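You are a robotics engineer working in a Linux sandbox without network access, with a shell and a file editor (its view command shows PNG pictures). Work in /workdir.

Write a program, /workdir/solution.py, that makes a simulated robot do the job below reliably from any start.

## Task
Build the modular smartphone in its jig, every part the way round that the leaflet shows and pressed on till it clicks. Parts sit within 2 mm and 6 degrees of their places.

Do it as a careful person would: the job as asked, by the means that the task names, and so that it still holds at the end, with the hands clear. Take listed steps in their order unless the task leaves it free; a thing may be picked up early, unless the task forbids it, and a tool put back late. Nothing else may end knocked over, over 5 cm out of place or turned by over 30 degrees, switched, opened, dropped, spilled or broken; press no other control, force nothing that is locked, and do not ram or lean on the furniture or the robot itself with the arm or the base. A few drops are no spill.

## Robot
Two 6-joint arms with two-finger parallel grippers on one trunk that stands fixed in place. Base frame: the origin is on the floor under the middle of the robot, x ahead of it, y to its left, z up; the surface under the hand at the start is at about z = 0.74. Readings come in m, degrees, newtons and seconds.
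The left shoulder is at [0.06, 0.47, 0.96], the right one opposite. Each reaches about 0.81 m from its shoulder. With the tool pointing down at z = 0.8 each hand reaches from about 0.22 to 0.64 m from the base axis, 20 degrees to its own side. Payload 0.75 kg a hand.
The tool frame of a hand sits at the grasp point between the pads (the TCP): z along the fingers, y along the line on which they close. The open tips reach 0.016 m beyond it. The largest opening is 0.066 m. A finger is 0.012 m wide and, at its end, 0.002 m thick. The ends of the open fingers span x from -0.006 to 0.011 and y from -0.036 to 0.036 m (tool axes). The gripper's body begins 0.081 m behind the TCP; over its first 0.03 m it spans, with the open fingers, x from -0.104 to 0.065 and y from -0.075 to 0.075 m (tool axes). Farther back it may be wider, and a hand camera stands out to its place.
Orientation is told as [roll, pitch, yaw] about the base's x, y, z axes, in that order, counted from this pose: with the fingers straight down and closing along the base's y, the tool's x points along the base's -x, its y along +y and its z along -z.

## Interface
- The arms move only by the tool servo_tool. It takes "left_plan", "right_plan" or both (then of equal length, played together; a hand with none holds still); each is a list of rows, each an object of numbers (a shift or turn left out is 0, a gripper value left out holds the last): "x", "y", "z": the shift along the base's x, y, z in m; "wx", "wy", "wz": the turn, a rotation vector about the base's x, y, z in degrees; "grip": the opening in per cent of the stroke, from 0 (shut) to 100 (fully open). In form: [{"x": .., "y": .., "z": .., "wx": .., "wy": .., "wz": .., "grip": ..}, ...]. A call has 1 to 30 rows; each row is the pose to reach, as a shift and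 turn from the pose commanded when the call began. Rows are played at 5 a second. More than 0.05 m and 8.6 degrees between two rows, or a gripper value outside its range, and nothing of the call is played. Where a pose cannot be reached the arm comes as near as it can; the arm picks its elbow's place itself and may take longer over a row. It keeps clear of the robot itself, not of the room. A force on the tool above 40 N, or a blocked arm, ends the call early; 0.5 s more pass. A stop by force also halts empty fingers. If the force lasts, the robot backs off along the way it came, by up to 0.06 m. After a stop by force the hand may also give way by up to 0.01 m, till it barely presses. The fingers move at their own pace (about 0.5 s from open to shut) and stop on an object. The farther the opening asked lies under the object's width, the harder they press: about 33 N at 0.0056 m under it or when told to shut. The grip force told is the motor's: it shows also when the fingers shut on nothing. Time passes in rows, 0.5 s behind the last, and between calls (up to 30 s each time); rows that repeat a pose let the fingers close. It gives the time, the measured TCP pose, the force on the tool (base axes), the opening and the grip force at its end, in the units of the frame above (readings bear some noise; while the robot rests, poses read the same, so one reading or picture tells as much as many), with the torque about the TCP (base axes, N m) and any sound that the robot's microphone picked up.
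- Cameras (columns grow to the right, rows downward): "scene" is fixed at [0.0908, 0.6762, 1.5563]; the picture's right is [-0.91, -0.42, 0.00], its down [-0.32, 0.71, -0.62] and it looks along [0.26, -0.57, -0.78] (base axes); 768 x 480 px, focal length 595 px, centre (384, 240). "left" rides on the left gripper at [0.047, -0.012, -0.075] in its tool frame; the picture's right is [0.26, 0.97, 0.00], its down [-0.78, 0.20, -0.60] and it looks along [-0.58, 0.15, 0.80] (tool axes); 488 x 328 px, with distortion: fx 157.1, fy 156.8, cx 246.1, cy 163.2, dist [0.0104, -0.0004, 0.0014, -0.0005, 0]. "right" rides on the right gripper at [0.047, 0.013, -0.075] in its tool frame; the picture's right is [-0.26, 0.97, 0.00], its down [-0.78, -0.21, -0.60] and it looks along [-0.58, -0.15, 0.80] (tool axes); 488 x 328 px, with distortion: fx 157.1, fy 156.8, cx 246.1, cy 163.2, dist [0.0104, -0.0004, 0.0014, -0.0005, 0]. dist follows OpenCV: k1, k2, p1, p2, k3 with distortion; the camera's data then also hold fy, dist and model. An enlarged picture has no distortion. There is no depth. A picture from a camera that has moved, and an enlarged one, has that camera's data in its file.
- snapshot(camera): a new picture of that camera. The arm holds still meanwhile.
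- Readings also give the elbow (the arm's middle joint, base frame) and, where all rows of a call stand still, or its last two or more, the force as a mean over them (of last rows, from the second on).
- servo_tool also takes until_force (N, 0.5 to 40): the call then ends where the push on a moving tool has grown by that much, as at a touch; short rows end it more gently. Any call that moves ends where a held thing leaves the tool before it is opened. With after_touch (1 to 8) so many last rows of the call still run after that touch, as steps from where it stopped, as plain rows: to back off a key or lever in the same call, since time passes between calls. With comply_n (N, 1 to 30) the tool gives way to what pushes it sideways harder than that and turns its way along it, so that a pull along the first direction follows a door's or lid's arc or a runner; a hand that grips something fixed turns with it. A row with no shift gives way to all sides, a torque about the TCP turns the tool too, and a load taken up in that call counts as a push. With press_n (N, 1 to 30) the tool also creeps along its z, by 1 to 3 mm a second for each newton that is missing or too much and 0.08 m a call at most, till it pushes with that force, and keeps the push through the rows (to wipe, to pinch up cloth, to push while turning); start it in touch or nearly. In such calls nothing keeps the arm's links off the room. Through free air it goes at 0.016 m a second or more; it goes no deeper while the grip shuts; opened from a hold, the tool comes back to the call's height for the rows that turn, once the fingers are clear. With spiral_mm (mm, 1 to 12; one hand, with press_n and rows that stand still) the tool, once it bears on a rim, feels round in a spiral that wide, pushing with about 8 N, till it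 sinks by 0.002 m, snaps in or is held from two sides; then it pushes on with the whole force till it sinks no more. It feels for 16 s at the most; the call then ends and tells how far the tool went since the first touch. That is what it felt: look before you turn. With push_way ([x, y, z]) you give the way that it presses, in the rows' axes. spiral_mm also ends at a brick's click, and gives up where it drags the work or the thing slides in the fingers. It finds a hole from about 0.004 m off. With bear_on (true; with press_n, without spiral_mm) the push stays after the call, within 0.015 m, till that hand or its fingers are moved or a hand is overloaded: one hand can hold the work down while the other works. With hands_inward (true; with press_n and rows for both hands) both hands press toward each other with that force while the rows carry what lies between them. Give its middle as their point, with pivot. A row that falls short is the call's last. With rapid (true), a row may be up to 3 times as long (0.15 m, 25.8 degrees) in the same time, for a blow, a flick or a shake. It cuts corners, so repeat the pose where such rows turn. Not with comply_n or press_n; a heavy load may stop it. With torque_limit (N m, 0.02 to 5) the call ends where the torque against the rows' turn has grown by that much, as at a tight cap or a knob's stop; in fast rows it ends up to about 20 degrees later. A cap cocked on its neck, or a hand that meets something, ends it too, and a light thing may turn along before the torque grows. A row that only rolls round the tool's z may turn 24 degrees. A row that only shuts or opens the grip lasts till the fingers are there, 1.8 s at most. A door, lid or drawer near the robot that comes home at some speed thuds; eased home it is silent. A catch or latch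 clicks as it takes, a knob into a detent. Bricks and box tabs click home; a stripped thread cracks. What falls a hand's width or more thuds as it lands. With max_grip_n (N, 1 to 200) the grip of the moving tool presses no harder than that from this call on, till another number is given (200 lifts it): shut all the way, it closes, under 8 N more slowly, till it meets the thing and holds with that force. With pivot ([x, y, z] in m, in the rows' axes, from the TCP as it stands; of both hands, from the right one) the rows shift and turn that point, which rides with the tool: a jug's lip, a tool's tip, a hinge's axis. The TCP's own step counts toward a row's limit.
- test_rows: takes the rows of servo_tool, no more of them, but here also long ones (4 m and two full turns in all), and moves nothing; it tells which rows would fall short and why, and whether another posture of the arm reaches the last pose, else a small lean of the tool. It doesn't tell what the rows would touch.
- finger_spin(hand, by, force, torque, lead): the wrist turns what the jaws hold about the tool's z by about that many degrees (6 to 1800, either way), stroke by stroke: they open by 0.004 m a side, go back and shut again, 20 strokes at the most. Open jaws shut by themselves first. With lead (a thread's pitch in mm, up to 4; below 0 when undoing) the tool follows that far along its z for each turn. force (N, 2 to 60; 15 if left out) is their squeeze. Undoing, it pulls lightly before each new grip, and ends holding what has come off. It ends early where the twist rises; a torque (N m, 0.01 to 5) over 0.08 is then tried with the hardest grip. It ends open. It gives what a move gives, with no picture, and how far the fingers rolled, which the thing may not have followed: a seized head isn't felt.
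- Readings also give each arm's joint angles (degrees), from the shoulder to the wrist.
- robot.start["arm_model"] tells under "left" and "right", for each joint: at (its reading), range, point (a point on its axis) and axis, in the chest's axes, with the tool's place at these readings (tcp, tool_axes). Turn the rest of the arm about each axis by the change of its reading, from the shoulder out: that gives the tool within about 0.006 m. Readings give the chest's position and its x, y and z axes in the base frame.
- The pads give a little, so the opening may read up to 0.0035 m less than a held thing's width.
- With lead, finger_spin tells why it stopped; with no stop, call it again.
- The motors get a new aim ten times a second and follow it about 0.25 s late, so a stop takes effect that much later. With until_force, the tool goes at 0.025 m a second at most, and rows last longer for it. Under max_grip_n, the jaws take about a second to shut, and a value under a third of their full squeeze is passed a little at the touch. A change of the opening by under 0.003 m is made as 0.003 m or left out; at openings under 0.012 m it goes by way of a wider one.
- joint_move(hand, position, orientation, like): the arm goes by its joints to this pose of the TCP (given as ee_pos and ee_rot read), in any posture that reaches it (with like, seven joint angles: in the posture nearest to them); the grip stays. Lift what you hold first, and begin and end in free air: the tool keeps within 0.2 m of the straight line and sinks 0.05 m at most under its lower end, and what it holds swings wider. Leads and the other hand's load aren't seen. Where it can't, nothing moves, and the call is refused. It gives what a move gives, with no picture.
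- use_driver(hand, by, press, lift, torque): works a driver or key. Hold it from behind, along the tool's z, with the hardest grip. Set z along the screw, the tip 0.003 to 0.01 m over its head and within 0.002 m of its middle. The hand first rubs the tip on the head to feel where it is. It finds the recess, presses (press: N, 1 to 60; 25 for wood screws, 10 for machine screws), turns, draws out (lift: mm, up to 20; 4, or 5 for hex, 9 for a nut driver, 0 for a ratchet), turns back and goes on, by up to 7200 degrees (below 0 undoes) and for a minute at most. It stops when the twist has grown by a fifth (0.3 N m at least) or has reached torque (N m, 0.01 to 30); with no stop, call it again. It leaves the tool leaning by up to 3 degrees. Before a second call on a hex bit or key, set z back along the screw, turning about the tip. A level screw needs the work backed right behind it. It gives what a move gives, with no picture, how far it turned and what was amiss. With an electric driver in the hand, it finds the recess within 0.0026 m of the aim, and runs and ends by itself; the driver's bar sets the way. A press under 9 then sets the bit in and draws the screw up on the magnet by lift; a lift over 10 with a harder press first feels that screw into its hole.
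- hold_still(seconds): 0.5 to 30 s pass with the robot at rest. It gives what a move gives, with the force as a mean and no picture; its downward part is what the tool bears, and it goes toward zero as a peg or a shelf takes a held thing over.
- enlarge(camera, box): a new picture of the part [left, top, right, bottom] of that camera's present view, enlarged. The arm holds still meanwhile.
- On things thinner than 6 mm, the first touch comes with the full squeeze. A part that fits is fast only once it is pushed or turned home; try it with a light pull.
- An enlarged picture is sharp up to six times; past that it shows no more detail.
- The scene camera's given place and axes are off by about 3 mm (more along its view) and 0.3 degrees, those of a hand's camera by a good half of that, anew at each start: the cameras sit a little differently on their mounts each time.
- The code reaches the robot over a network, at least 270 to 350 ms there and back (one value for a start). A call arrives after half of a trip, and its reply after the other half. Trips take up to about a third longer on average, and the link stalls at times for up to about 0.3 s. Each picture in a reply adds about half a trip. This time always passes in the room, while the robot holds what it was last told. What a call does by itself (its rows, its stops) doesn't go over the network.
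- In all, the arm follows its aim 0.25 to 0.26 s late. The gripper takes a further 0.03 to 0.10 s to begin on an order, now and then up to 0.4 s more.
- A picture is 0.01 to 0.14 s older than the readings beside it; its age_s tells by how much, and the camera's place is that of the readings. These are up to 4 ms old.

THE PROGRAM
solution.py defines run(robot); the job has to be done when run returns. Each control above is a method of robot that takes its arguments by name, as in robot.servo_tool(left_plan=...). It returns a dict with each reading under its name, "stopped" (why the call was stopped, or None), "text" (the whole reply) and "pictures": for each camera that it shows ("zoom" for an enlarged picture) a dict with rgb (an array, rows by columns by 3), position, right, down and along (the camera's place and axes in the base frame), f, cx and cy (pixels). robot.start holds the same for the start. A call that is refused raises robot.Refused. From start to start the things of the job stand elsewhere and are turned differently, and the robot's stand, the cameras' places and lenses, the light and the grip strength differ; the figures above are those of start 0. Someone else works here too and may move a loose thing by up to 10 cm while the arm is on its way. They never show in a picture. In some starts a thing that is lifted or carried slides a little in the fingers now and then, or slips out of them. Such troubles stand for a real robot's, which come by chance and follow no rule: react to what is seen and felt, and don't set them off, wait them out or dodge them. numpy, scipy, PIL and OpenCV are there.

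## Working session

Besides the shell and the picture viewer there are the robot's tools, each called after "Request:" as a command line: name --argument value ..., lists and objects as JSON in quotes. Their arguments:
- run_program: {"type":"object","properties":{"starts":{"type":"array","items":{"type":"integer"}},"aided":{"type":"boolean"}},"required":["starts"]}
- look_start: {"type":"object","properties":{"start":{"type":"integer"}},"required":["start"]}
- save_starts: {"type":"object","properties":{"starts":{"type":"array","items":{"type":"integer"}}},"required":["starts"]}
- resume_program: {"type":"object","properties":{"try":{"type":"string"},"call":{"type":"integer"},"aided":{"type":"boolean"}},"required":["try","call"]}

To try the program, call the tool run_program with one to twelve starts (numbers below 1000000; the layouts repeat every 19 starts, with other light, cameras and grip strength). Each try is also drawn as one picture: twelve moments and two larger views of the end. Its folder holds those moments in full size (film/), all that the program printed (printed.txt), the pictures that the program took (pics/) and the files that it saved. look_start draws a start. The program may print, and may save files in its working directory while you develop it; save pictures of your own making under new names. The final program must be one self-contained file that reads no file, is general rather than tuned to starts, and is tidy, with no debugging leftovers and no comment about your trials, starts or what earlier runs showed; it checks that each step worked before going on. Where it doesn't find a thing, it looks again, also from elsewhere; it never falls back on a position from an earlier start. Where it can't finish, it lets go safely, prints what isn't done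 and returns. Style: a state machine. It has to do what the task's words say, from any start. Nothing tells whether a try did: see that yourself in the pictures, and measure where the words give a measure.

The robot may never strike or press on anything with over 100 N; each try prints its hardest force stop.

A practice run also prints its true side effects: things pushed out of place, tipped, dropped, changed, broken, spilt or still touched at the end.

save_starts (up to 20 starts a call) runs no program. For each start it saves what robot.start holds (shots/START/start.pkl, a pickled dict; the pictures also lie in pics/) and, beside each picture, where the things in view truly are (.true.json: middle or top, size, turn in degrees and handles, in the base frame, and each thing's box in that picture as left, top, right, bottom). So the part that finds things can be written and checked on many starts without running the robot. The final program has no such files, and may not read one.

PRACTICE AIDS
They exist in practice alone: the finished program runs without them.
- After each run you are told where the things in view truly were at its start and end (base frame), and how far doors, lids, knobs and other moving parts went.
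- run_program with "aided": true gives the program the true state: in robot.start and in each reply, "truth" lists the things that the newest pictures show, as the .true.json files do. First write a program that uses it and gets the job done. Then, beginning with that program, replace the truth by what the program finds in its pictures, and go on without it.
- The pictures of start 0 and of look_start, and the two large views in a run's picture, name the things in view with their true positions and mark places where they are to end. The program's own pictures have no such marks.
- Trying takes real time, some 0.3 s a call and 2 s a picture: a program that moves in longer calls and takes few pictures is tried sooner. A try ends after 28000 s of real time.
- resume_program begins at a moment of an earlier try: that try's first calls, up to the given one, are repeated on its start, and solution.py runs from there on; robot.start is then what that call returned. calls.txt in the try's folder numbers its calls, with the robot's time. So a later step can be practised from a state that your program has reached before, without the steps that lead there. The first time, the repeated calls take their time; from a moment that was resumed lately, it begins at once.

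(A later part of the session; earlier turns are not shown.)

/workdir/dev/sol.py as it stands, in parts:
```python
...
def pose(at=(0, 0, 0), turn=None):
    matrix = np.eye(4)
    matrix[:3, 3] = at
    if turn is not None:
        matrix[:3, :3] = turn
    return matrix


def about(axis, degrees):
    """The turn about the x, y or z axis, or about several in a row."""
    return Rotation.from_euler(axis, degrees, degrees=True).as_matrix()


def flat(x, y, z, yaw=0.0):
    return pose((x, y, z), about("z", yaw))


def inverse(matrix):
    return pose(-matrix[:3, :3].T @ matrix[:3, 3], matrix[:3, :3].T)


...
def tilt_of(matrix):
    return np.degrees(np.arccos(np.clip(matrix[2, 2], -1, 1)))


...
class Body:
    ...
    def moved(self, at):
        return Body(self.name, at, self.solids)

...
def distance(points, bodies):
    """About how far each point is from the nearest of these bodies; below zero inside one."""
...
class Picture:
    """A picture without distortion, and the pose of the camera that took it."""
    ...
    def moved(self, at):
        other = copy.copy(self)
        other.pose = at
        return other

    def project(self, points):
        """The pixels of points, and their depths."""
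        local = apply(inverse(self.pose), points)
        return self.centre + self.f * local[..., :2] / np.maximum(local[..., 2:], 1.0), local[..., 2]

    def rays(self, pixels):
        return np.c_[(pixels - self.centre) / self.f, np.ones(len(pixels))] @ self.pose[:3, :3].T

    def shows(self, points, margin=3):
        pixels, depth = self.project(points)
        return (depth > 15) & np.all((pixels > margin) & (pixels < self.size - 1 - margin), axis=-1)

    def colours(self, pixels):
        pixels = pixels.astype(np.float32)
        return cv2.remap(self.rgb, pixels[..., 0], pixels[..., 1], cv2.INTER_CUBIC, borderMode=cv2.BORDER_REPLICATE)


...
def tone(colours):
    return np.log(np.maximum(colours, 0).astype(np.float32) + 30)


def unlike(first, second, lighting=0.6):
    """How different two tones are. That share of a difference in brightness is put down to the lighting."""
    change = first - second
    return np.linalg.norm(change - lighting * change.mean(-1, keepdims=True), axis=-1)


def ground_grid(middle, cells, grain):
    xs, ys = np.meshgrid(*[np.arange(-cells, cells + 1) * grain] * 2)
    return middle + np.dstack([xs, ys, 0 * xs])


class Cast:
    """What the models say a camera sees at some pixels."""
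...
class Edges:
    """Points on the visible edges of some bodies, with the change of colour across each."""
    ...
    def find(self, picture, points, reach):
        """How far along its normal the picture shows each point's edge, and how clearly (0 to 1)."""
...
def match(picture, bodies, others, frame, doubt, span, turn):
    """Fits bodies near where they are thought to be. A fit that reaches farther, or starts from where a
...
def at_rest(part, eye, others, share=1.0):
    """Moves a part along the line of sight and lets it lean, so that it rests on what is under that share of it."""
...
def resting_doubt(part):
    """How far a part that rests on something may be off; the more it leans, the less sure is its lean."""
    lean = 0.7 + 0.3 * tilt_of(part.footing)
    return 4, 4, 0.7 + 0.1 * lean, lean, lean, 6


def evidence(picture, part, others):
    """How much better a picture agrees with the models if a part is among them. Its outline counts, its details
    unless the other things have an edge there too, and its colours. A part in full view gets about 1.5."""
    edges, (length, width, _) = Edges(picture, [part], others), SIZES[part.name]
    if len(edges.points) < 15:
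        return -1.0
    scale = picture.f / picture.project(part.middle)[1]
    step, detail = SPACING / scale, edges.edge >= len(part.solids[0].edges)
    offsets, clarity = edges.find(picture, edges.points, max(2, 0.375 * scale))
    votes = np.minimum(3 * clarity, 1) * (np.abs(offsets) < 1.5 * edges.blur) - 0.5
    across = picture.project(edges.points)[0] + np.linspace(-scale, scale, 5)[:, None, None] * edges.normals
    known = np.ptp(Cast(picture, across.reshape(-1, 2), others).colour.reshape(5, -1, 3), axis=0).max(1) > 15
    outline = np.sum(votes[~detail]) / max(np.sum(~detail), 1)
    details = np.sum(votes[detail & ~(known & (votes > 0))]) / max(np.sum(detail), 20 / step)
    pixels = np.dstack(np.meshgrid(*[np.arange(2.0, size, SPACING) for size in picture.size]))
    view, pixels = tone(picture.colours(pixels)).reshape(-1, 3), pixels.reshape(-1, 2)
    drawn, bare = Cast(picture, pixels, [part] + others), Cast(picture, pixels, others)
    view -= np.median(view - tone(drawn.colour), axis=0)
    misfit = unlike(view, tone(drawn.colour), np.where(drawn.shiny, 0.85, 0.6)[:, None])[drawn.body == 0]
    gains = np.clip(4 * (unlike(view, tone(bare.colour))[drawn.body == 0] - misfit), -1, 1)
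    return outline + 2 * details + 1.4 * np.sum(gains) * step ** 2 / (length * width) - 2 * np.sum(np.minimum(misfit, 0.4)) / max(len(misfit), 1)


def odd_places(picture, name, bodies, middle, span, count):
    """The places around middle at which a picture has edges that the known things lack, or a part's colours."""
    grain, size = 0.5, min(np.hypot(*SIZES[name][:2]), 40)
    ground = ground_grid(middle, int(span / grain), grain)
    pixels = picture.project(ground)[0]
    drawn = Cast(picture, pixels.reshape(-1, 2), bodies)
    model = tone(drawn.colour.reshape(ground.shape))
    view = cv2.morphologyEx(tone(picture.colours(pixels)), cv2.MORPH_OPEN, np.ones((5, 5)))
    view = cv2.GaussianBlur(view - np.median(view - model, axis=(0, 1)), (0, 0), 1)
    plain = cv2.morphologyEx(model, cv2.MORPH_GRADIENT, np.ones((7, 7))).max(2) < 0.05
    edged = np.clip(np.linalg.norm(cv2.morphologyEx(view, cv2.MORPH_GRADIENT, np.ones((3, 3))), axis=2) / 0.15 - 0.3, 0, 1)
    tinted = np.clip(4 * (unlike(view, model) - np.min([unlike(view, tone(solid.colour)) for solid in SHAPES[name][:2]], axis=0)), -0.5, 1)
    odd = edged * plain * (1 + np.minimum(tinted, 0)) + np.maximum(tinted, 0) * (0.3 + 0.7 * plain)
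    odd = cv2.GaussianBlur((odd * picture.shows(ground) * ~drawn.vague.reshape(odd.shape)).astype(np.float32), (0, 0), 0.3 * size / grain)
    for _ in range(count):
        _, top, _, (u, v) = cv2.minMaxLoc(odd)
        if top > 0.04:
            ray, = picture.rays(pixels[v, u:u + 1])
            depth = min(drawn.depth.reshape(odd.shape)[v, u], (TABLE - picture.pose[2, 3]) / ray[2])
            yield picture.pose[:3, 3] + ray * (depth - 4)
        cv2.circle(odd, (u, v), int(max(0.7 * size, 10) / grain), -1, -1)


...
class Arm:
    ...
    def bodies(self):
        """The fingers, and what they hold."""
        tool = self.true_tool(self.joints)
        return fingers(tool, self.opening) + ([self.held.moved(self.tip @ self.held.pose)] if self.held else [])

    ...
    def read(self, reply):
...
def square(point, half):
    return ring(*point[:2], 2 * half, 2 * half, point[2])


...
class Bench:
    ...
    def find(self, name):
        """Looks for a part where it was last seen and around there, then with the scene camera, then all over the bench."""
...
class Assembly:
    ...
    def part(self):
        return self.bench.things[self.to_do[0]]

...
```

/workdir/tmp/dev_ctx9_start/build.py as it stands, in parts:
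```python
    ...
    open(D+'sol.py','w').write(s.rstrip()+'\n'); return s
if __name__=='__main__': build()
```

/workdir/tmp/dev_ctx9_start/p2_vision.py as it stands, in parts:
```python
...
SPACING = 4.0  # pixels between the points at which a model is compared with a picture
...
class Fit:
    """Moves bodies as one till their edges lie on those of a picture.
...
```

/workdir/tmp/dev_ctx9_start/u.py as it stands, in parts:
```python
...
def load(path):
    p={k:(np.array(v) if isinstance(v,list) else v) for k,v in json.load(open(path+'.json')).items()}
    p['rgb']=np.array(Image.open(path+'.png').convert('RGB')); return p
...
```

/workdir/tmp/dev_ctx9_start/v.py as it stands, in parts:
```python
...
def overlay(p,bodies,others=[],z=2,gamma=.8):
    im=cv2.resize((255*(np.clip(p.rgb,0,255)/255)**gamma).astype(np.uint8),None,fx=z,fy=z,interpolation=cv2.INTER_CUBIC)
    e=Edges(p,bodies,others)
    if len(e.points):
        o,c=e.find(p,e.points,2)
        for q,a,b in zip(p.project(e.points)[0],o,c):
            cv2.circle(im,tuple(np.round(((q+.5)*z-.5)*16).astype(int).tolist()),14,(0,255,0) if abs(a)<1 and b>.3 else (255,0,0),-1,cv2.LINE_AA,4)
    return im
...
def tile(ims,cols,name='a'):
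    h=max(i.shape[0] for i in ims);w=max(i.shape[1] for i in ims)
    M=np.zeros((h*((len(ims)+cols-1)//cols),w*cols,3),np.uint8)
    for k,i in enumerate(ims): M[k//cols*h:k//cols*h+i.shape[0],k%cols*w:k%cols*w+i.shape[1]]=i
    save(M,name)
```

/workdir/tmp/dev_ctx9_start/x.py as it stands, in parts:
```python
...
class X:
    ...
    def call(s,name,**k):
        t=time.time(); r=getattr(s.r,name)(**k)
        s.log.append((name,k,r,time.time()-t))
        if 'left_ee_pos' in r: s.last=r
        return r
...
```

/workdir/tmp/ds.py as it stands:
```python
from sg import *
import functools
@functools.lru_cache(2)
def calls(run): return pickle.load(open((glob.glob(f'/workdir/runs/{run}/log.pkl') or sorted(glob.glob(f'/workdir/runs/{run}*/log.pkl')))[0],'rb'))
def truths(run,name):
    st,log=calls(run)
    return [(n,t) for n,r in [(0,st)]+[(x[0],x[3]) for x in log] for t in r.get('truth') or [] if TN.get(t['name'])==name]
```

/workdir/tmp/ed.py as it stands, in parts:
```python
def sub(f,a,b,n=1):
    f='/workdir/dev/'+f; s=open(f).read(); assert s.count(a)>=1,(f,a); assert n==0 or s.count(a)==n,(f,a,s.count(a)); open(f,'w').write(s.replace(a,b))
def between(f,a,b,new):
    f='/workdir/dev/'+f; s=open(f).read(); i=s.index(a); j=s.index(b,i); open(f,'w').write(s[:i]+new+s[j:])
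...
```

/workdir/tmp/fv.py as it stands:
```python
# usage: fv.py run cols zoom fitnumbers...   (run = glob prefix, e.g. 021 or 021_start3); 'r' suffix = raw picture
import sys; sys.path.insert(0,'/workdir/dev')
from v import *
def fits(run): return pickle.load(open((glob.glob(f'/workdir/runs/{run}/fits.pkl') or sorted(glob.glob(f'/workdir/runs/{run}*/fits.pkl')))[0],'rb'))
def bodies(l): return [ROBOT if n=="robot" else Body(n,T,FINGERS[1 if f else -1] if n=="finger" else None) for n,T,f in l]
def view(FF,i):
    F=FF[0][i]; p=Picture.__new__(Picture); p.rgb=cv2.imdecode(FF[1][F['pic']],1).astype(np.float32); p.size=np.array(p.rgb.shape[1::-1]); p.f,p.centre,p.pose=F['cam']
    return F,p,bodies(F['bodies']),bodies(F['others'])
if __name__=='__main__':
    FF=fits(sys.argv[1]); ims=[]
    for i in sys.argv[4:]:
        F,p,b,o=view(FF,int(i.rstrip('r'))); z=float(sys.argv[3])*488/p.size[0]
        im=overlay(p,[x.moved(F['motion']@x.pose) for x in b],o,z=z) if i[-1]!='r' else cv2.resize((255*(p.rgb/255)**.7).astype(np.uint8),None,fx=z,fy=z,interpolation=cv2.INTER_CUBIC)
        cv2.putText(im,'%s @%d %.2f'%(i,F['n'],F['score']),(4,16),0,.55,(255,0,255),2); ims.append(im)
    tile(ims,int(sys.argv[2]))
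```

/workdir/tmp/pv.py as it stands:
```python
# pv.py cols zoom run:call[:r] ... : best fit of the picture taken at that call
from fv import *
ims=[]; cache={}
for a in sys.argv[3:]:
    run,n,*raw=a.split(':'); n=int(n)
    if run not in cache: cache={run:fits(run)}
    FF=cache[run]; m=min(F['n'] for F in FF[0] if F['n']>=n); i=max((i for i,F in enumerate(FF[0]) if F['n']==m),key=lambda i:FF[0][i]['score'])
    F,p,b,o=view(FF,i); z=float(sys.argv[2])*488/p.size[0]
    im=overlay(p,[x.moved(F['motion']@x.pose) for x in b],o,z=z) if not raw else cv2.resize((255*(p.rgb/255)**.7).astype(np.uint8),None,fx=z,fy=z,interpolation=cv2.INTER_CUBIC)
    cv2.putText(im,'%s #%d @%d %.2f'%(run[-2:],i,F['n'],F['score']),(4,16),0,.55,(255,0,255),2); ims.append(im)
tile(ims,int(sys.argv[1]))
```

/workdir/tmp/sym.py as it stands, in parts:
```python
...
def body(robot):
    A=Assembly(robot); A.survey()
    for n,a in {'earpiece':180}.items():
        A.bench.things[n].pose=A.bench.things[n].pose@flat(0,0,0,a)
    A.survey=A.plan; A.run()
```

View /workdir/tmp/a.png

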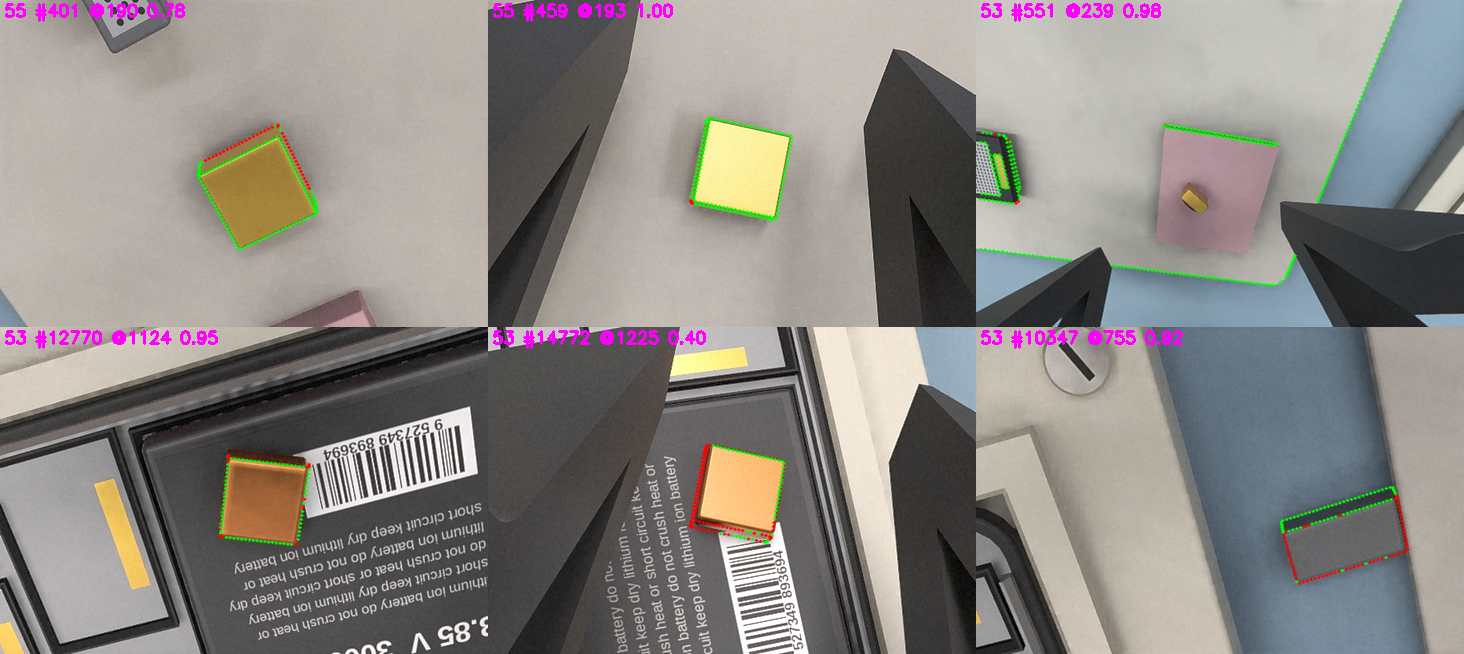

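```bash
cd /workdir; cp -r dev tmp/dev_ctx9_start
cd tmp; sed -i "s#def calls(run): return pickle.load(open(sorted(glob.glob(f'/workdir/runs/{run}\*/log.pkl'))\[0\],'rb'))#def calls(run): return pickle.load(open((glob.glob(f'/workdir/runs/{run}/log.pkl') or sorted(glob.glob(f'/workdir/runs/{run}*/log.pkl')))[0],'rb'))#" ds.py; du -sh ../runs/03[123]*/fits.pkl | awk '{printf "%s %s; ", $1, substr($2,9,12)}'; df -h /workdir | tail -1; python - <<'EOF'
import pickle
st,log=pickle.load(open('/workdir/runs/033_start55/log.pkl','rb'))
for n,name,k,r in log[186:194]:
    print(n,name,[ (t['name'],t['centre'],t.get('tilt'),t.get('yaw')) for t in r.get('truth') or []][:4])
print(log[189][3]['truth'][0])
EOF
```

```text
173M 031_start12/; 66M 031_start13/; 60M 031_start3/f; 150M 031_start4/f; 79M 031_start5/f; 53M 032_start19/; 52M 032_start20/; 62M 032_start23/; 50M 032_start24/; 74M 032_start28/; 49M 032_start29/; 66M 032_start30/; 57M 032_start32/; 52M 032_start35/; 51M 032_start38/; 52M 032_start40/; 48M 032_start46/; 70M 033_start13/; 53M 033_start22/; 65M 033_start39/; 83M 033_start4/f; 246M 033_start44/; 73M 033_start45/; 71M 033_start50/; 231M 033_start53/; 45M 033_start55/; 653M 033_start6/f; /dev/vda        252G   11G   71G  13% /
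187 enlarge [('slim black battery', [0.423, 0.09, 0.761], 0, -90.0), ('green logic board', [0.413, 0.135, 0.76], 0, -90.0), ('blue socket board', [0.355, 0.263, 0.755], 0, -79.0), ('large silver camera', [0.445, 0.152, 0.762], 0, -91.0)]
188 servo_tool [('slim black battery', [0.423, 0.09, 0.761], 0, -90.0), ('green logic board', [0.413, 0.135, 0.76], 0, -90.0), ('blue socket board', [0.355, 0.263, 0.755], 0, -79.0), ('large silver camera', [0.445, 0.152, 0.762], 0, -91.0)]
189 enlarge [('slim black battery', [0.423, 0.09, 0.761], 0, -90.0), ('green logic board', [0.413, 0.135, 0.76], 0, -90.0), ('blue socket board', [0.355, 0.263, 0.755], 0, -79.0), ('large silver camera', [0.445, 0.152, 0.762], 0, -91.0)]
190 enlarge [('slim black battery', [0.423, 0.09, 0.761], 0, -90.0), ('green logic board', [0.413, 0.135, 0.76], 0, -90.0), ('blue socket board', [0.355, 0.263, 0.755], 0, -79.0), ('large silver camera', [0.445, 0.152, 0.762], 0, -91.0)]
191 servo_tool [('slim black battery', [0.423, 0.09, 0.761], 0, -90.0), ('green logic board', [0.413, 0.135, 0.76], 0, -90.0), ('blue socket board', [0.355, 0.263, 0.755], 0, -79.0), ('large silver camera', [0.445, 0.152, 0.762], 0, -91.0)]
192 enlarge [('slim black battery', [0.423, 0.09, 0.761], 0, -90.0), ('green logic board', [0.413, 0.135, 0.76], 0, -90.0), ('blue socket board', [0.355, 0.263, 0.755], 0, -79.0), ('large silver camera', [0.445, 0.152, 0.762], 0, -91.0)]
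193 enlarge [('slim black battery', [0.423, 0.09, 0.761], 0, -90.0), ('green logic board', [0.413, 0.135, 0.76], 0, -90.0), ('blue socket board', [0.355, 0.263, 0.755], 0, -79.0), ('large silver camera', [0.445, 0.152, 0.762], 0, -91.0)]
194 servo_tool [('slim black battery', [0.423, 0.09, 0.761], 0, -90.0), ('green logic board', [0.413, 0.135, 0.76], 0, -90.0), ('blue socket board', [0.355, 0.263, 0.755], 0, -79.0), ('large silver camera', [0.445, 0.152, 0.762], 0, -91.0)]
{'name': 'slim black battery', 'centre': [0.423, 0.09, 0.761], 'size': [0.056, 0.06, 0.006], 'yaw': -90.0, 'tilt': 0, 'foot_top_z': [0.758, 0.764]}
```

```bash
cd /workdir/tmp; cat > mkset.py <<'EOF'
# mkset.py out runs...: pictures taken while looking for parts, with the truth in the program's frame
from ds import *
import re, collections
out=[]
for run in sys.argv[2:]:
    L=open(f'/workdir/runs/{run}/log.txt').read().split('\n'); FF=fits(run); st0,log=calls(run)
    st=[re.match(r"== (\w+) \['(.*)'\] @(\d+)",l) for l in L if l.startswith('== ')]; st=[(m[1],m[2],int(m[3])) for m in st if m]
    byn=collections.defaultdict(list)
    for i,F in enumerate(FF[0]): byn[F['n']].append(i)
    T={}; TR={}
    for n,r in [(0,st0)]+[(x[0],x[3]) for x in log]:
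        for t in r.get('truth') or []:
            if t['name'] in TN: T[TN[t['name']]]=t
        TR[n]=dict(T)
    cnt=collections.Counter()
    for k,(s,name,n0) in enumerate(st[:-1]):
        if s not in('find','pick'): continue
        for n in range(n0+1,st[k+1][2]+1):
            if not byn[n] or name not in TR[n]: continue
            F0=FF[0][byn[n][0]]; b0=F0['bodies'][0][0]
            if F0['cam'][2][2,3]>1200: continue
            wide=b0 in LANDMARKS
            if not wide and b0!=name: continue
            kind='wide' if wide else 'close' if s=='find' else 'pick'
            if s=='pick' and (wide or tuple(F0['doubt']) in (IN_THE_FINGERS,ON_ITS_POST)): continue
            i=max(byn[n],key=lambda i:FF[0][i]['score']) if kind!='close' else byn[n][0]
            F=FF[0][i]; f,c,cam=F['cam']
            if wide and F['score']<.45: continue
            known=(F['bodies'] if wide else [])+F['others']
            if wide: cam=inverse(F['motion'])@cam
            t=TR[n][name]; c3=1e3*np.array(t['centre'])
            refs=[(np.linalg.norm(P[:2,3]-c3[:2]),P[:2,3]-1e3*np.array(TR[n][m]['centre'][:2])) for m,P,_ in known if m in TR[n] and m not in (name,'battery','back shell','flex strip')]
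            refs=[r for r in refs if np.linalg.norm(r[1])<16]
            c3[:2]+=min(refs,key=lambda r:r[0])[1]
            p=Picture.__new__(Picture); p.size=np.array([488,327]); p.f,p.centre,p.pose=f,c,cam
            hand=[x for x in bodies(known) if x.name=='finger']
            pts=c3+np.array([(0,0,0),(4,0,0),(-4,0,0),(0,4,0),(0,-4,0)])
            vis=np.mean(p.shows(pts,8)&(Cast(p,p.project(pts)[0],hand).body<0)) if c3[2]<785 else 0
            near=p.shows(c3,-40)
            label='pos' if vis==1 else 'neg' if not near else 'edge'
            key=(name,tuple((c3/8).round()) if label=='pos' else 0,t.get('tilt',0)//20 if label=='pos' else 0,kind,label)
            cnt[key]+=1
            if label=='edge' or cnt[key]>(2 if label=='pos' else 40) or label=='neg' and cnt[key]%8!=1: continue
            out.append(dict(run=run,n=n,name=name,kind=kind,label=label,png=FF[1][F['pic']],cam=(f,c,cam),known=[x for x in known if x[0]!=name],centre=c3,tilt=t.get('tilt',0),yaw=t.get('yaw'),fit=F['motion']@F['bodies'][0][1] if kind=='pick' else None,score=F['score']))
    del FF; calls.cache_clear()
pickle.dump(out,open(sys.argv[1],'wb')); print(collections.Counter((d['kind'],d['label']) for d in out))
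EOF
time python mkset.py set1.pkl $(ls ../runs | grep '^03[123]')
```

```text
Counter({('pick', 'pos'): 726, ('wide', 'pos'): 180, ('close', 'pos'): 169, ('close', 'neg'): 93, ('wide', 'neg'): 42, ('pick', 'neg'): 21})
real	0m17.600s
user	0m10.372s
sys	0m2.973s
```

```bash
cd /workdir/tmp; cat > st.py <<'EOF'
from fv import *
import sol, collections
def load_set(f='set1.pkl'): return pickle.load(open('/workdir/tmp/'+f,'rb'))
def case(d):
    p=Picture.__new__(Picture); p.rgb=cv2.imdecode(d['png'],1).astype(np.float32); p.size=np.array(p.rgb.shape[1::-1]); p.f,p.centre,p.pose=d['cam']
    B=bodies(d['known']); return p,[x for x in B if x.name=='finger'],[x for x in B if x.name!='finger']
EOF
cat > hl.py <<'EOF'
from st import *
D=[d for d in load_set() if d['kind']=='pick' and d['label']=='pos' and d['score']>.75]
R=collections.defaultdict(list)
for d in D:
    p,h,o=case(d); part=Body(d['name'],d['fit'])
    px=np.dstack(np.meshgrid(*[np.arange(2.0,s,6) for s in p.size])); v=p.colours(px).reshape(-1,3); px=px.reshape(-1,2)
    dr=Cast(p,px,[part]+h+o); t=tone(v); t-=np.median(t-tone(dr.colour),axis=0); v=np.exp(t)-30
    for k,s in enumerate(part.solids[:3]):
        m=(dr.body==0)&(np.abs(dr.colour-s.colour).max(1)<.04*s.colour.max())
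        if m.sum()>25: R[d['name'],k,tuple(s.colour.astype(int))].append(np.median(v[m],0))
for k in sorted(R):
    a=np.array(R[k]); a=a[np.argsort(a.sum(1))]; n=len(a)
    print(k[0],k[1],np.array(k[2]),n,*[a[int(q*(n-1))].round().astype(int) for q in (0,.1,.5,.9,1)])
EOF
time python hl.py
```

```text
back shell 0 [200  95  40] 57 [173  85  41] [175  92  42] [187  93  42] [195  95  47] [199  99  46]
back shell 1 [28 28 32] 57 [22 23 24] [23 25 27] [32 30 31] [35 36 36] [44 44 46]
back shell 2 [28 28 32] 57 [22 23 24] [23 25 27] [32 30 31] [35 36 36] [44 44 46]
battery 0 [42 42 48] 124 [32 35 38] [40 43 46] [47 49 52] [53 57 59] [58 61 66]
battery 1 [190 160  40] 124 [127 112  30] [143 126  40] [167 151  57] [187 169  63] [204 182  77]
battery 2 [200 200 205] 124 [87 91 96] [140 141 145] [160 166 173] [187 191 196] [208 210 221]
card reader 0 [200 200 205] 12 [95 94 98] [116 114 111] [139 138 142] [183 182 177] [200 198 196]
card reader 1 [200 155  50] 11 [61 46 14] [74 55 19] [121  94  38] [211 172  74] [217 177  75]
card reader 2 [165 165 168] 11 [75 74 71] [80 80 77] [140 139 143] [192 191 190] [193 192 191]
chip shield 0 [165 165 168] 26 [82 80 73] [88 90 81] [118 116 105] [182 179 169] [220 216 202]
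chip shield 1 [28 28 32] 2 [25 25 25] [25 25 25] [25 25 25] [25 25 25] [28 28 30]
chip shield 2 [28 28 32] 2 [25 25 25] [25 25 25] [25 25 25] [25 25 25] [28 28 30]
earpiece 0 [70 74 84] 39 [34 36 36] [37 38 41] [71 75 76] [82 91 95] [100  98 106]
earpiece 1 [120 126 138] 36 [45 47 48] [61 63 66] [106 109 114] [146 150 156] [166 162 174]
flex strip 0 [175 105  35] 14 [133  83  38] [150  93  36] [155  96  43] [161 103  52] [153 104  60]
flex strip 1 [70 74 84] 9 [49 49 51] [49 49 51] [54 56 58] [65 68 71] [66 68 71]
flex strip 2 [28 28 32] 1 [36 39 41] [36 39 41] [36 39 41] [36 39 41] [36 39 41]
gold camera 0 [185 145  45] 44 [52 42 13] [73 56 20] [120  96  37] [262 204  94] [316 250 122]
gold camera 1 [28 28 32] 34 [6 7 8] [11 12 13] [17 18 19] [30 35 38] [36 41 45]
gold camera 2 [25 35 85] 34 [ 8 10 20] [17 23 44] [28 31 48] [39 47 81] [199 209 224]
headphone module 0 [110  55 150] 41 [56 31 73] [60 41 75] [110  72 138] [121  77 151] [137  90 161]
headphone module 1 [200 155  50] 36 [52 39 11] [58 45 15] [134 107  47] [200 162  72] [231 187  84]
lens bezel 0 [28 28 32] 22 [24 24 26] [25 26 28] [27 29 31] [37 38 40] [43 44 45]
lens bezel 1 [200 200 205] 22 [119 122 127] [126 128 132] [135 135 141] [165 168 173] [187 190 199]
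lens bezel 2 [200 200 205] 22 [119 122 127] [126 128 132] [135 135 141] [165 168 173] [187 190 199]
logic board 0 [35 85 58] 40 [33 62 46] [34 67 50] [37 77 56] [61 88 73] [ 70 101  84]
logic board 1 [28 28 32] 34 [18 20 21] [24 26 27] [30 34 35] [42 45 44] [48 53 55]
logic board 2 [165 165 168] 2 [226 235 233] [226 235 233] [226 235 233] [226 235 233] [247 254 255]
red camera 0 [160  35  30] 30 [71 15 12] [99 28 24] [157  41  35] [205  71  63] [228  81  71]
red camera 1 [28 28 32] 23 [11 13 16] [27 30 33] [36 36 38] [38 41 45] [42 43 45]
red camera 2 [25 35 85] 13 [10 15 32] [24 32 55] [30 40 75] [128 137 156] [176 184 201]
silver camera 0 [165 165 168] 67 [62 62 64] [76 78 77] [126 135 146] [211 215 226] [223 237 256]
silver camera 1 [28 28 32] 50 [10 13 15] [15 16 18] [27 29 32] [39 43 46] [40 44 47]
silver camera 2 [25 35 85] 50 [ 5 10 30] [13 16 30] [28 32 57] [29 43 88] [37 47 87]
socket board 0 [ 45  75 150] 27 [25 43 78] [30 46 82] [37 55 98] [ 54  80 142] [ 71  93 149]
socket board 1 [165 165 168] 25 [80 78 75] [81 82 79] [113 114 112] [165 164 164] [180 182 183]
socket board 2 [28 28 32] 1 [28 30 33] [28 30 33] [28 30 33] [28 30 33] [28 30 33]
speaker 0 [28 28 32] 62 [19 20 19] [23 24 26] [34 36 40] [44 45 45] [53 51 54]
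speaker 1 [200 155  50] 50 [37 27  7] [85 67 21] [158 119  51] [167 169 190] [260 223 103]
speaker 2 [135 142 155] 50 [64 66 69] [89 91 95] [121 125 131] [144 154 163] [154 157 166]
vibration module 0 [170  95  45] 30 [56 31 12] [63 35 14] [120  69  34] [208 131  70] [222 152  91]
vibration module 1 [165 165 168] 23 [57 55 53] [59 58 55] [94 94 88] [146 151 153] [212 213 211]
real	0m5.470s
user	0m5.342s
sys	0m0.251s
```

```bash
cd /workdir/tmp; cat > pe.py <<'EOF'
from st import *
D=[d for d in load_set() if d['kind']=='pick']
E=[]
for i,d in enumerate(D):
    p,h,o=case(d); part=Body(d['name'],d['fit']); e=evidence(p,part,h+o); ok=np.linalg.norm((part.middle-d['centre'])[:2])<5
    E.append((e,d['score'],ok,i))
E=np.array(E); g=E[E[:,2]==1]; b=E[E[:,2]==0]
print('true',len(g),np.percentile(g[:,0],[0,1,2,5,10,50]),'false',len(b),np.sort(b[b[:,1]>.5,0])[::-1][:12])
ims=[]
for e,s,ok,i in sorted(g.tolist())[:16]:
    d=D[int(i)]; p,h,o=case(d); im=cv2.resize(overlay(p,[Body(d['name'],d['fit'])],h+o,z=1),None,fx=.7,fy=.7,interpolation=cv2.INTER_AREA); cv2.putText(im,'%s @%d e%.2f s%.2f t%d'%(d['run'][2:3]+d['run'][9:],d['n'],e,s,d['tilt']),(4,16),0,.5,(255,0,255),2); ims.append(im)
tile(ims,4)
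EOF
time python pe.py
```

```text
true 707 [-1.01  0.22  0.45  0.7   1.04  2.07] false 40 [2.38 2.35 2.32 2.27 2.24 2.23 2.22 2.22 2.21 2.21 2.2  2.16]
real	0m20.022s
user	0m36.014s
sys	0m2.643s
```

View /workdir/tmp/a.png

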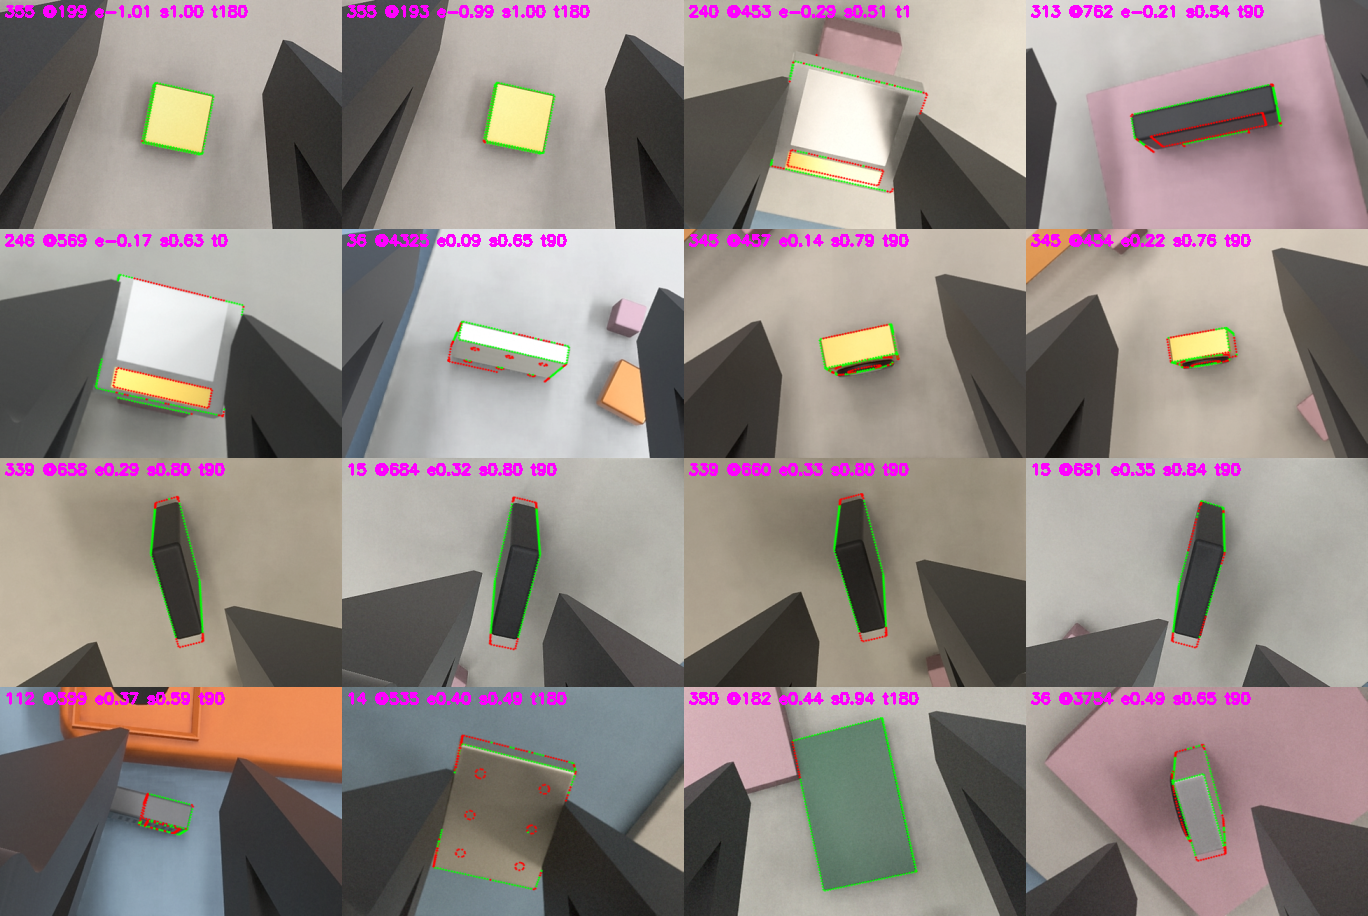

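```bash
cd /workdir/tmp; cat ed.py; cat > e9.py <<'EOF'
from ed import *
between(V,'def evidence(','def odd_places(','''def misfit(view, balance, colours, shiny=False):
    """How unlike the tones of a picture are to these colours. Light ones may also show a highlight."""
    plain = unlike(view, tone(colours) + balance, np.where(shiny, 0.85, 0.6)[..., None])
    glaring = unlike(view, np.minimum(tone(2 * colours + 50) + balance, tone(255)), 0.3) + 0.05
    return np.where(colours.max(-1) > 150, np.minimum(plain, glaring), plain)


def evidence(picture, part, others):
    """How much better a picture agrees with the models if a part is among them. Its outline counts, its details
    unless the other things have an edge there too, and its colours. A part in full view gets about 1.5."""
    edges, (length, width, _) = Edges(picture, [part], others), SIZES[part.name]
    if len(edges.points) < 15:
        return -1.0
    scale = picture.f / picture.project(part.middle)[1]
    step, detail = SPACING / scale, edges.edge >= len(part.solids[0].edges)
    offsets, clarity = edges.find(picture, edges.points, max(2, 0.375 * scale))
    votes = np.minimum(3 * clarity, 1) * (np.abs(offsets) < 1.5 * edges.blur) - 0.5
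    across = picture.project(edges.points)[0] + np.linspace(-scale, scale, 5)[:, None, None] * edges.normals
    known = np.ptp(Cast(picture, across.reshape(-1, 2), others).colour.reshape(5, -1, 3), axis=0).max(1) > 15
    outline = np.sum(votes[~detail]) / max(np.sum(~detail), 1)
    details = np.sum(votes[detail & ~(known & (votes > 0))]) / max(np.sum(detail), 20 / step)
    pixels = np.dstack(np.meshgrid(*[np.arange(2.0, size, SPACING) for size in picture.size]))
    view, pixels = tone(picture.colours(pixels)).reshape(-1, 3), pixels.reshape(-1, 2)
    drawn, bare = Cast(picture, pixels, [part] + others), Cast(picture, pixels, others)
    balance, inside = np.median(view - tone(drawn.colour), axis=0), drawn.body == 0
    misfits = misfit(view[inside], balance, drawn.colour[inside], drawn.shiny[inside])
    gains = np.clip(4 * (unlike(view, tone(bare.colour) + balance)[inside] - misfits), -1, 1)
    return outline + 2 * details + 1.4 * np.sum(gains) * step ** 2 / (length * width) - 2 * np.sum(np.minimum(misfits, 0.4)) / max(len(misfits), 1)


''')
s=open(V).read(); s=s[:s.index('def odd_places(')]+'''def directions(tones):
    """The edges of a top view: how strong they are (0 to 1) and which way they run, as two numbers for each pixel."""
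    smooth = cv2.GaussianBlur(tones, (0, 0), 1.0)
    across, down = (cv2.Sobel(smooth, cv2.CV_32F, *way, scale=0.125) for way in ((1, 0), (0, 1)))
    return [np.sum(product, axis=2) / (np.sum(across ** 2 + down ** 2, axis=2) + 0.05 ** 2) for product in (across ** 2 - down ** 2, 2 * across * down)]


def guesses(picture, name, middle, span, bodies):
    """Slides and turns a part, lying on each of its faces, over a top view of a picture. It scores by its colours and edges
    where they aren't those of the known bodies. Returns the score and the part for the best few places of each way to lie."""
    radius = np.linalg.norm(SIZES[name]) / 2
    grain = max(radius / 40, span / 130, 0.35)
    half, slide = int(radius / grain) + 4, int(span / grain)
    ground = ground_grid(middle, half + slide, grain)
    pixels, soft = picture.project(ground)[0], copy.copy(picture)
    soft.rgb = cv2.GaussianBlur(picture.rgb, (0, 0), max(0.3, 0.35 * grain * picture.f / picture.project(middle)[1]))
    bare = Cast(picture, pixels.reshape(-1, 2), bodies)
    view, model = tone(soft.colours(pixels)), tone(bare.colour.reshape(ground.shape))
    shown = picture.shows(ground, 1) & ~np.isin(bare.body, [k for k, body in enumerate(bodies) if body.name in ("finger", "robot")]).reshape(ground.shape[:2])
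    if not shown.any():
        return []
    balance, play = np.median((view - model)[shown], axis=0), max(int(1 / grain), 1)
    odd = np.min([unlike(view, np.roll(model, shift, (0, 1)) + balance) for shift in itertools.product((-play, 0, play), repeat=2)], axis=0)
    known = cv2.dilate(np.hypot(*directions(model)), np.ones((2 * play + 1,) * 2))
    edges = [layer * shown * (1 - KNOWN * known) for layer in directions(view)]
    patch, shape, gains, found = picture.project(ground_grid(middle, half, grain))[0].reshape(-1, 2), (2 * half + 1,) * 2, {}, []
    for face, first in itertools.product([face for face in FACES[:3] + FACES[4:5] if abs(face[2] @ SIZES[name]) < 45], range(0, 360, 90)):
        parts = [Body(name, pose(middle, about("z", yaw) @ face) @ pose(-SIZES[name][2] / 2 * UP)) for yaw in first + np.arange(0, 90, 15 if radius < 16 else 6)]
        scores = []
        for part in parts:
            drawn = Cast(picture, patch, [part])
            outline = directions(np.where(drawn.body[:, None] < 0, 7, tone(drawn.colour)).reshape(*shape, 3))
            layers = [(edge, EDGE * own / np.sum(np.square(outline))) for edge, own in zip(edges, outline)]
            colours, kinds, counts = np.unique(drawn.colour[drawn.body == 0].round(), axis=0, return_inverse=True, return_counts=True)
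            for kind in np.flatnonzero(counts > 0.04 * counts.sum()):
                colour, mask = colours[kind], np.zeros(len(patch))
                if tuple(colour) not in gains:
                    misfits = misfit(view, balance, colour, np.ptp(colour) < 10 and colour[0] > 110)
                    gains[tuple(colour)] = shown * (np.clip(4 * (odd - misfits), -1, 1) - MISFIT * np.minimum(misfits, 0.4))
                mask[drawn.body == 0] = (kinds.ravel() == kind) / counts.sum()
                layers.append((gains[tuple(colour)], mask.reshape(shape)))
            scores.append(sum(cv2.matchTemplate(np.float32(layer), np.float32(template), cv2.TM_CCORR) for layer, template in layers))
        best, which = np.max(scores, axis=0), np.argmax(scores, axis=0)
        for _ in range(3):
            _, score, _, (u, v) = cv2.minMaxLoc(best)
            part = parts[which[v, u]]
            found.append((score, part.moved(flat((u - slide) * grain, (v - slide) * grain, 0) @ part.pose)))
            cv2.circle(best, (u, v), half, -9, -1)
    return sorted(found, key=lambda guess: -guess[0])


KNOWN, EDGE, MISFIT = 0.7, 2.0, 1.0


def sightings(picture, name, place, span, hand, others):
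    """Fits the best guesses for a part within span of a place, and then turns the best
    one over within its outline. Returns the evidence and the part for each."""
    def fitted(part, stages):
        for reaches in stages:
            part = at_rest(part, picture.pose[:3, 3], others)
            part.pose = Fit(picture, [part], hand + others, pose(part.middle), resting_doubt(part), reaches).motion @ part.pose
        return evidence(picture, part, hand + others), part

    seen = [fitted(part, ((24, 12, 6), (8, 4), (4, 2))) for _, part in guesses(picture, name, place, span, hand + others)[:12]]
    _, best = max(seen, key=lambda sighting: sighting[0])
    middle = pose(SIZES[name][2] / 2 * UP)
    return seen + [fitted(best.moved(best.pose @ middle @ pose(turn=about(axis, 180)) @ inverse(middle)), ((8, 4), (4, 2))) for axis in "xyz"]
'''
open(V,'w').write(s)
sub(V,'return np.log(np.maximum(colours, 0).astype(np.float32) + 30)','return np.log(np.maximum(colours, 0).astype(np.float32) + 30)')
EOF
python e9.py; cat > gt.py <<'EOF'
# gt.py kind part(0/1) [NAME=value...]: rank of the true place among the guesses
import os; os.environ['OMP_NUM_THREADS']=os.environ['OPENBLAS_NUM_THREADS']='1'
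from st import *
cv2.setNumThreads(1)
for a in sys.argv[3:]: k,v=a.split('='); setattr(sol,k,float(v))
kind=sys.argv[1]; D=[(i,d) for i,d in enumerate(load_set()) if d['kind']==kind and d['label']=='pos'][int(sys.argv[2])::2]
def look(d,p,o):
    if d['kind']=='wide':
        tip=np.mean([T[:3,3]+16*T[:3,2] for n,T,_ in d['known'] if n=='finger'],0); ax=[T[:3,2] for n,T,_ in d['known'] if n=='finger'][0]
        m=tip+ax*(750-tip[2])/ax[2]; return m,75
    ray=p.rays(p.size[None]/2.)[0]; place=p.pose[:3,3]+ray*(748-p.pose[2,3])/ray[2]
    if distance(place,[x for x in o if x.name=='jig'])<0: place=p.pose[:3,3]+ray*(762-p.pose[2,3])/ray[2]
    return place,8+.5*np.linalg.norm(SIZES[d['name']])
def off(p,part,c):
    e=p.pose[:3,3]; r=part.middle-e; return np.linalg.norm((e+r*(c[2]-e[2])/r[2]-c)[:2])
if __name__=='__main__':
  R=[];t=time.time()
  for i,d in D:
    p,h,o=case(d); m,span=look(d,p,o)
    if np.abs(d['centre']-m)[:2].max()>span-2: continue
    G=guesses(p,d['name'],m,span,h+o); tol=4+.08*SIZES[d['name']].max()
    ok=[off(p,q,d['centre'])<tol for s,q in G]; places=[]
    for (s,q),k in zip(G,ok):
        if k: break
        if all(np.linalg.norm(q.middle-x)>10 for x in places): places.append(q.middle)
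    R.append((i,len(places) if any(ok) else 99,G[ok.index(True)][0] if any(ok) else -9,G[ok.index(False)][0] if not all(ok) else -9))
    if R[-1][1]: print(i,d['run'][2:],d['n'],d['name'],d['tilt'],d['centre'].round(),'rank %d true %.2f false %.2f'%R[-1][1:])
  R=np.array(R); print(len(R),'first',np.sum(R[:,1]==0),'top3',np.sum(R[:,1]<3),'true',np.percentile(R[:,2],[5,10,25,50]),'false',np.percentile(R[:,3],[50,75,90,100]),'%.1f s each'%((time.time()-t)/len(R)))
EOF
(python gt.py wide 0 > o0.txt 2>&1 & sleep 3; python gt.py wide 1 > o1.txt 2>&1; wait); cat o0.txt o1.txt
```

```text
def sub(f,a,b,n=1):
    f='/workdir/dev/'+f; s=open(f).read(); assert s.count(a)>=1,(f,a); assert n==0 or s.count(a)==n,(f,a,s.count(a)); open(f,'w').write(s.replace(a,b))
def between(f,a,b,new):
    f='/workdir/dev/'+f; s=open(f).read(); i=s.index(a); j=s.index(b,i); open(f,'w').write(s[:i]+new+s[j:])
A,P,T,V='p3_arm.py','p4_plan.py','p5_task.py','p2_vision.py'
Traceback (most recent call last):
  File "/workdir/tmp/gt.py", line 21, in <module>
    G=guesses(p,d['name'],m,span,h+o); tol=4+.08*SIZES[d['name']].max()
      ^^^^^^^
NameError: name 'guesses' is not defined
Traceback (most recent call last):
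  File "/workdir/tmp/gt.py", line 21, in <module>
    G=guesses(p,d['name'],m,span,h+o); tol=4+.08*SIZES[d['name']].max()
      ^^^^^^^
NameError: name 'guesses' is not definedTraceback (most recent call last):
  File "/workdir/tmp/e9.py", line 33, in <module>
    s=open(V).read(); s=s[:s.index('def odd_places(')]+'''def directions(tones):
      ~~~~^^^
FileNotFoundError: [Errno 2] No such file or directory: 'p2_vision.py'
```

```bash
cd /workdir/tmp; cp dev_ctx9_start/p2_vision.py ../dev/p2_vision.py; sed -i "s#open(V)#open('/workdir/dev/'+V)#; s#open(V,'w')#open('/workdir/dev/'+V,'w')#" e9.py; python e9.py; (python gt.py wide 0 > o0.txt 2>&1 & sleep 3; python gt.py wide 1 > o1.txt 2>&1; wait); cat o0.txt o1.txt
```

```text
46 1_start12 594 earpiece 90 [310. 216. 744.] rank 3 true 1.13 false 1.46
567 2_start32 594 speaker 6 [413.  -5. 762.] rank 2 true 0.58 false 0.66
730 3_start13 740 speaker 90 [ 434. -125.  761.] rank 6 true 0.28 false 2.37
1146 3_start6 4153 chip shield 180 [456. 302. 747.] rank 1 true 0.95 false 1.07
1201 3_start6 5274 card reader 90 [423.  56. 773.] rank 99 true -9.00 false 1.07
83 first 78 top3 80 true [0.96 1.14 1.35 1.64] false [0.69 1.   1.3  2.37] 0.8 s each
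732 3_start13 743 speaker 90 [ 434. -125.  761.] rank 7 true 0.27 false 2.43
861 3_start44 552 earpiece 9 [426.  88. 765.] rank 1 true 1.08 false 1.11
1144 3_start6 4150 chip shield 180 [456. 302. 747.] rank 1 true 0.95 false 0.99
83 first 80 top3 82 true [1.03 1.08 1.3  1.63] false [0.59 0.99 1.31 2.43] 0.7 s each
```

```bash
cd /workdir/tmp; cat > gv.py <<'EOF'
# gv.py ids: picture with truth (magenta) and the best sightings
from gt import *
S=load_set(); ims=[]
for i in map(int,sys.argv[3:]):
    d=S[i]; p,h,o=case(d); m,span=look(d,p,o); Z=sorted(sightings(p,d['name'],m,span,h,o),key=lambda s:-s[0])
    im=overlay(p,[Z[0][1]],h+o,z=1); u=p.project(d['centre'])[0]; cv2.circle(im,(int(u[0]),int(u[1])),3,(255,0,255),-1)
    cv2.putText(im,'%d %s t%d e%.2f t%.0f'%(i,d['name'][:6],d['tilt'],Z[0][0],tilt_of(Z[0][1].pose)),(4,16),0,.5,(255,0,255),2); ims.append(im)
    print(i,' '.join('%.2f/%.0f/%.0f'%(e,tilt_of(q.pose),off(p,q,d['centre'])) for e,q in Z[:7]))
tile(ims,3)
EOF
sed -i 's/^for a in sys.argv\[3:\]: k,v=a.split/for a in [a for a in sys.argv[3:] if "=" in a]: k,v=a.split/' gt.py; python gv.py wide 0 46 567 730 1146 1201 861
```

```text
46 1.46/90/87 1.42/90/87 1.27/90/5 0.92/90/86 0.83/90/79 0.83/90/87 0.80/90/87
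567 1.25/4/0 1.19/107/59 0.52/4/0 0.39/70/71 0.30/168/77 0.29/162/74 0.27/74/59
730 1.42/90/7 1.42/90/7 1.05/90/9 1.04/90/7 1.01/90/9 0.77/90/7 0.74/90/7
1146 0.32/180/1 0.30/178/105 0.28/180/1 0.26/180/1 0.10/93/105 -0.02/137/101 -0.25/95/103
1201 -0.28/90/32 -0.30/91/34 -0.32/90/29 -0.47/90/28 -0.55/90/29 -0.57/90/98 -0.62/81/83
861 1.50/11/1 1.47/9/1 1.46/9/1 0.79/168/1 0.60/90/4 0.49/169/1 0.48/169/1
```

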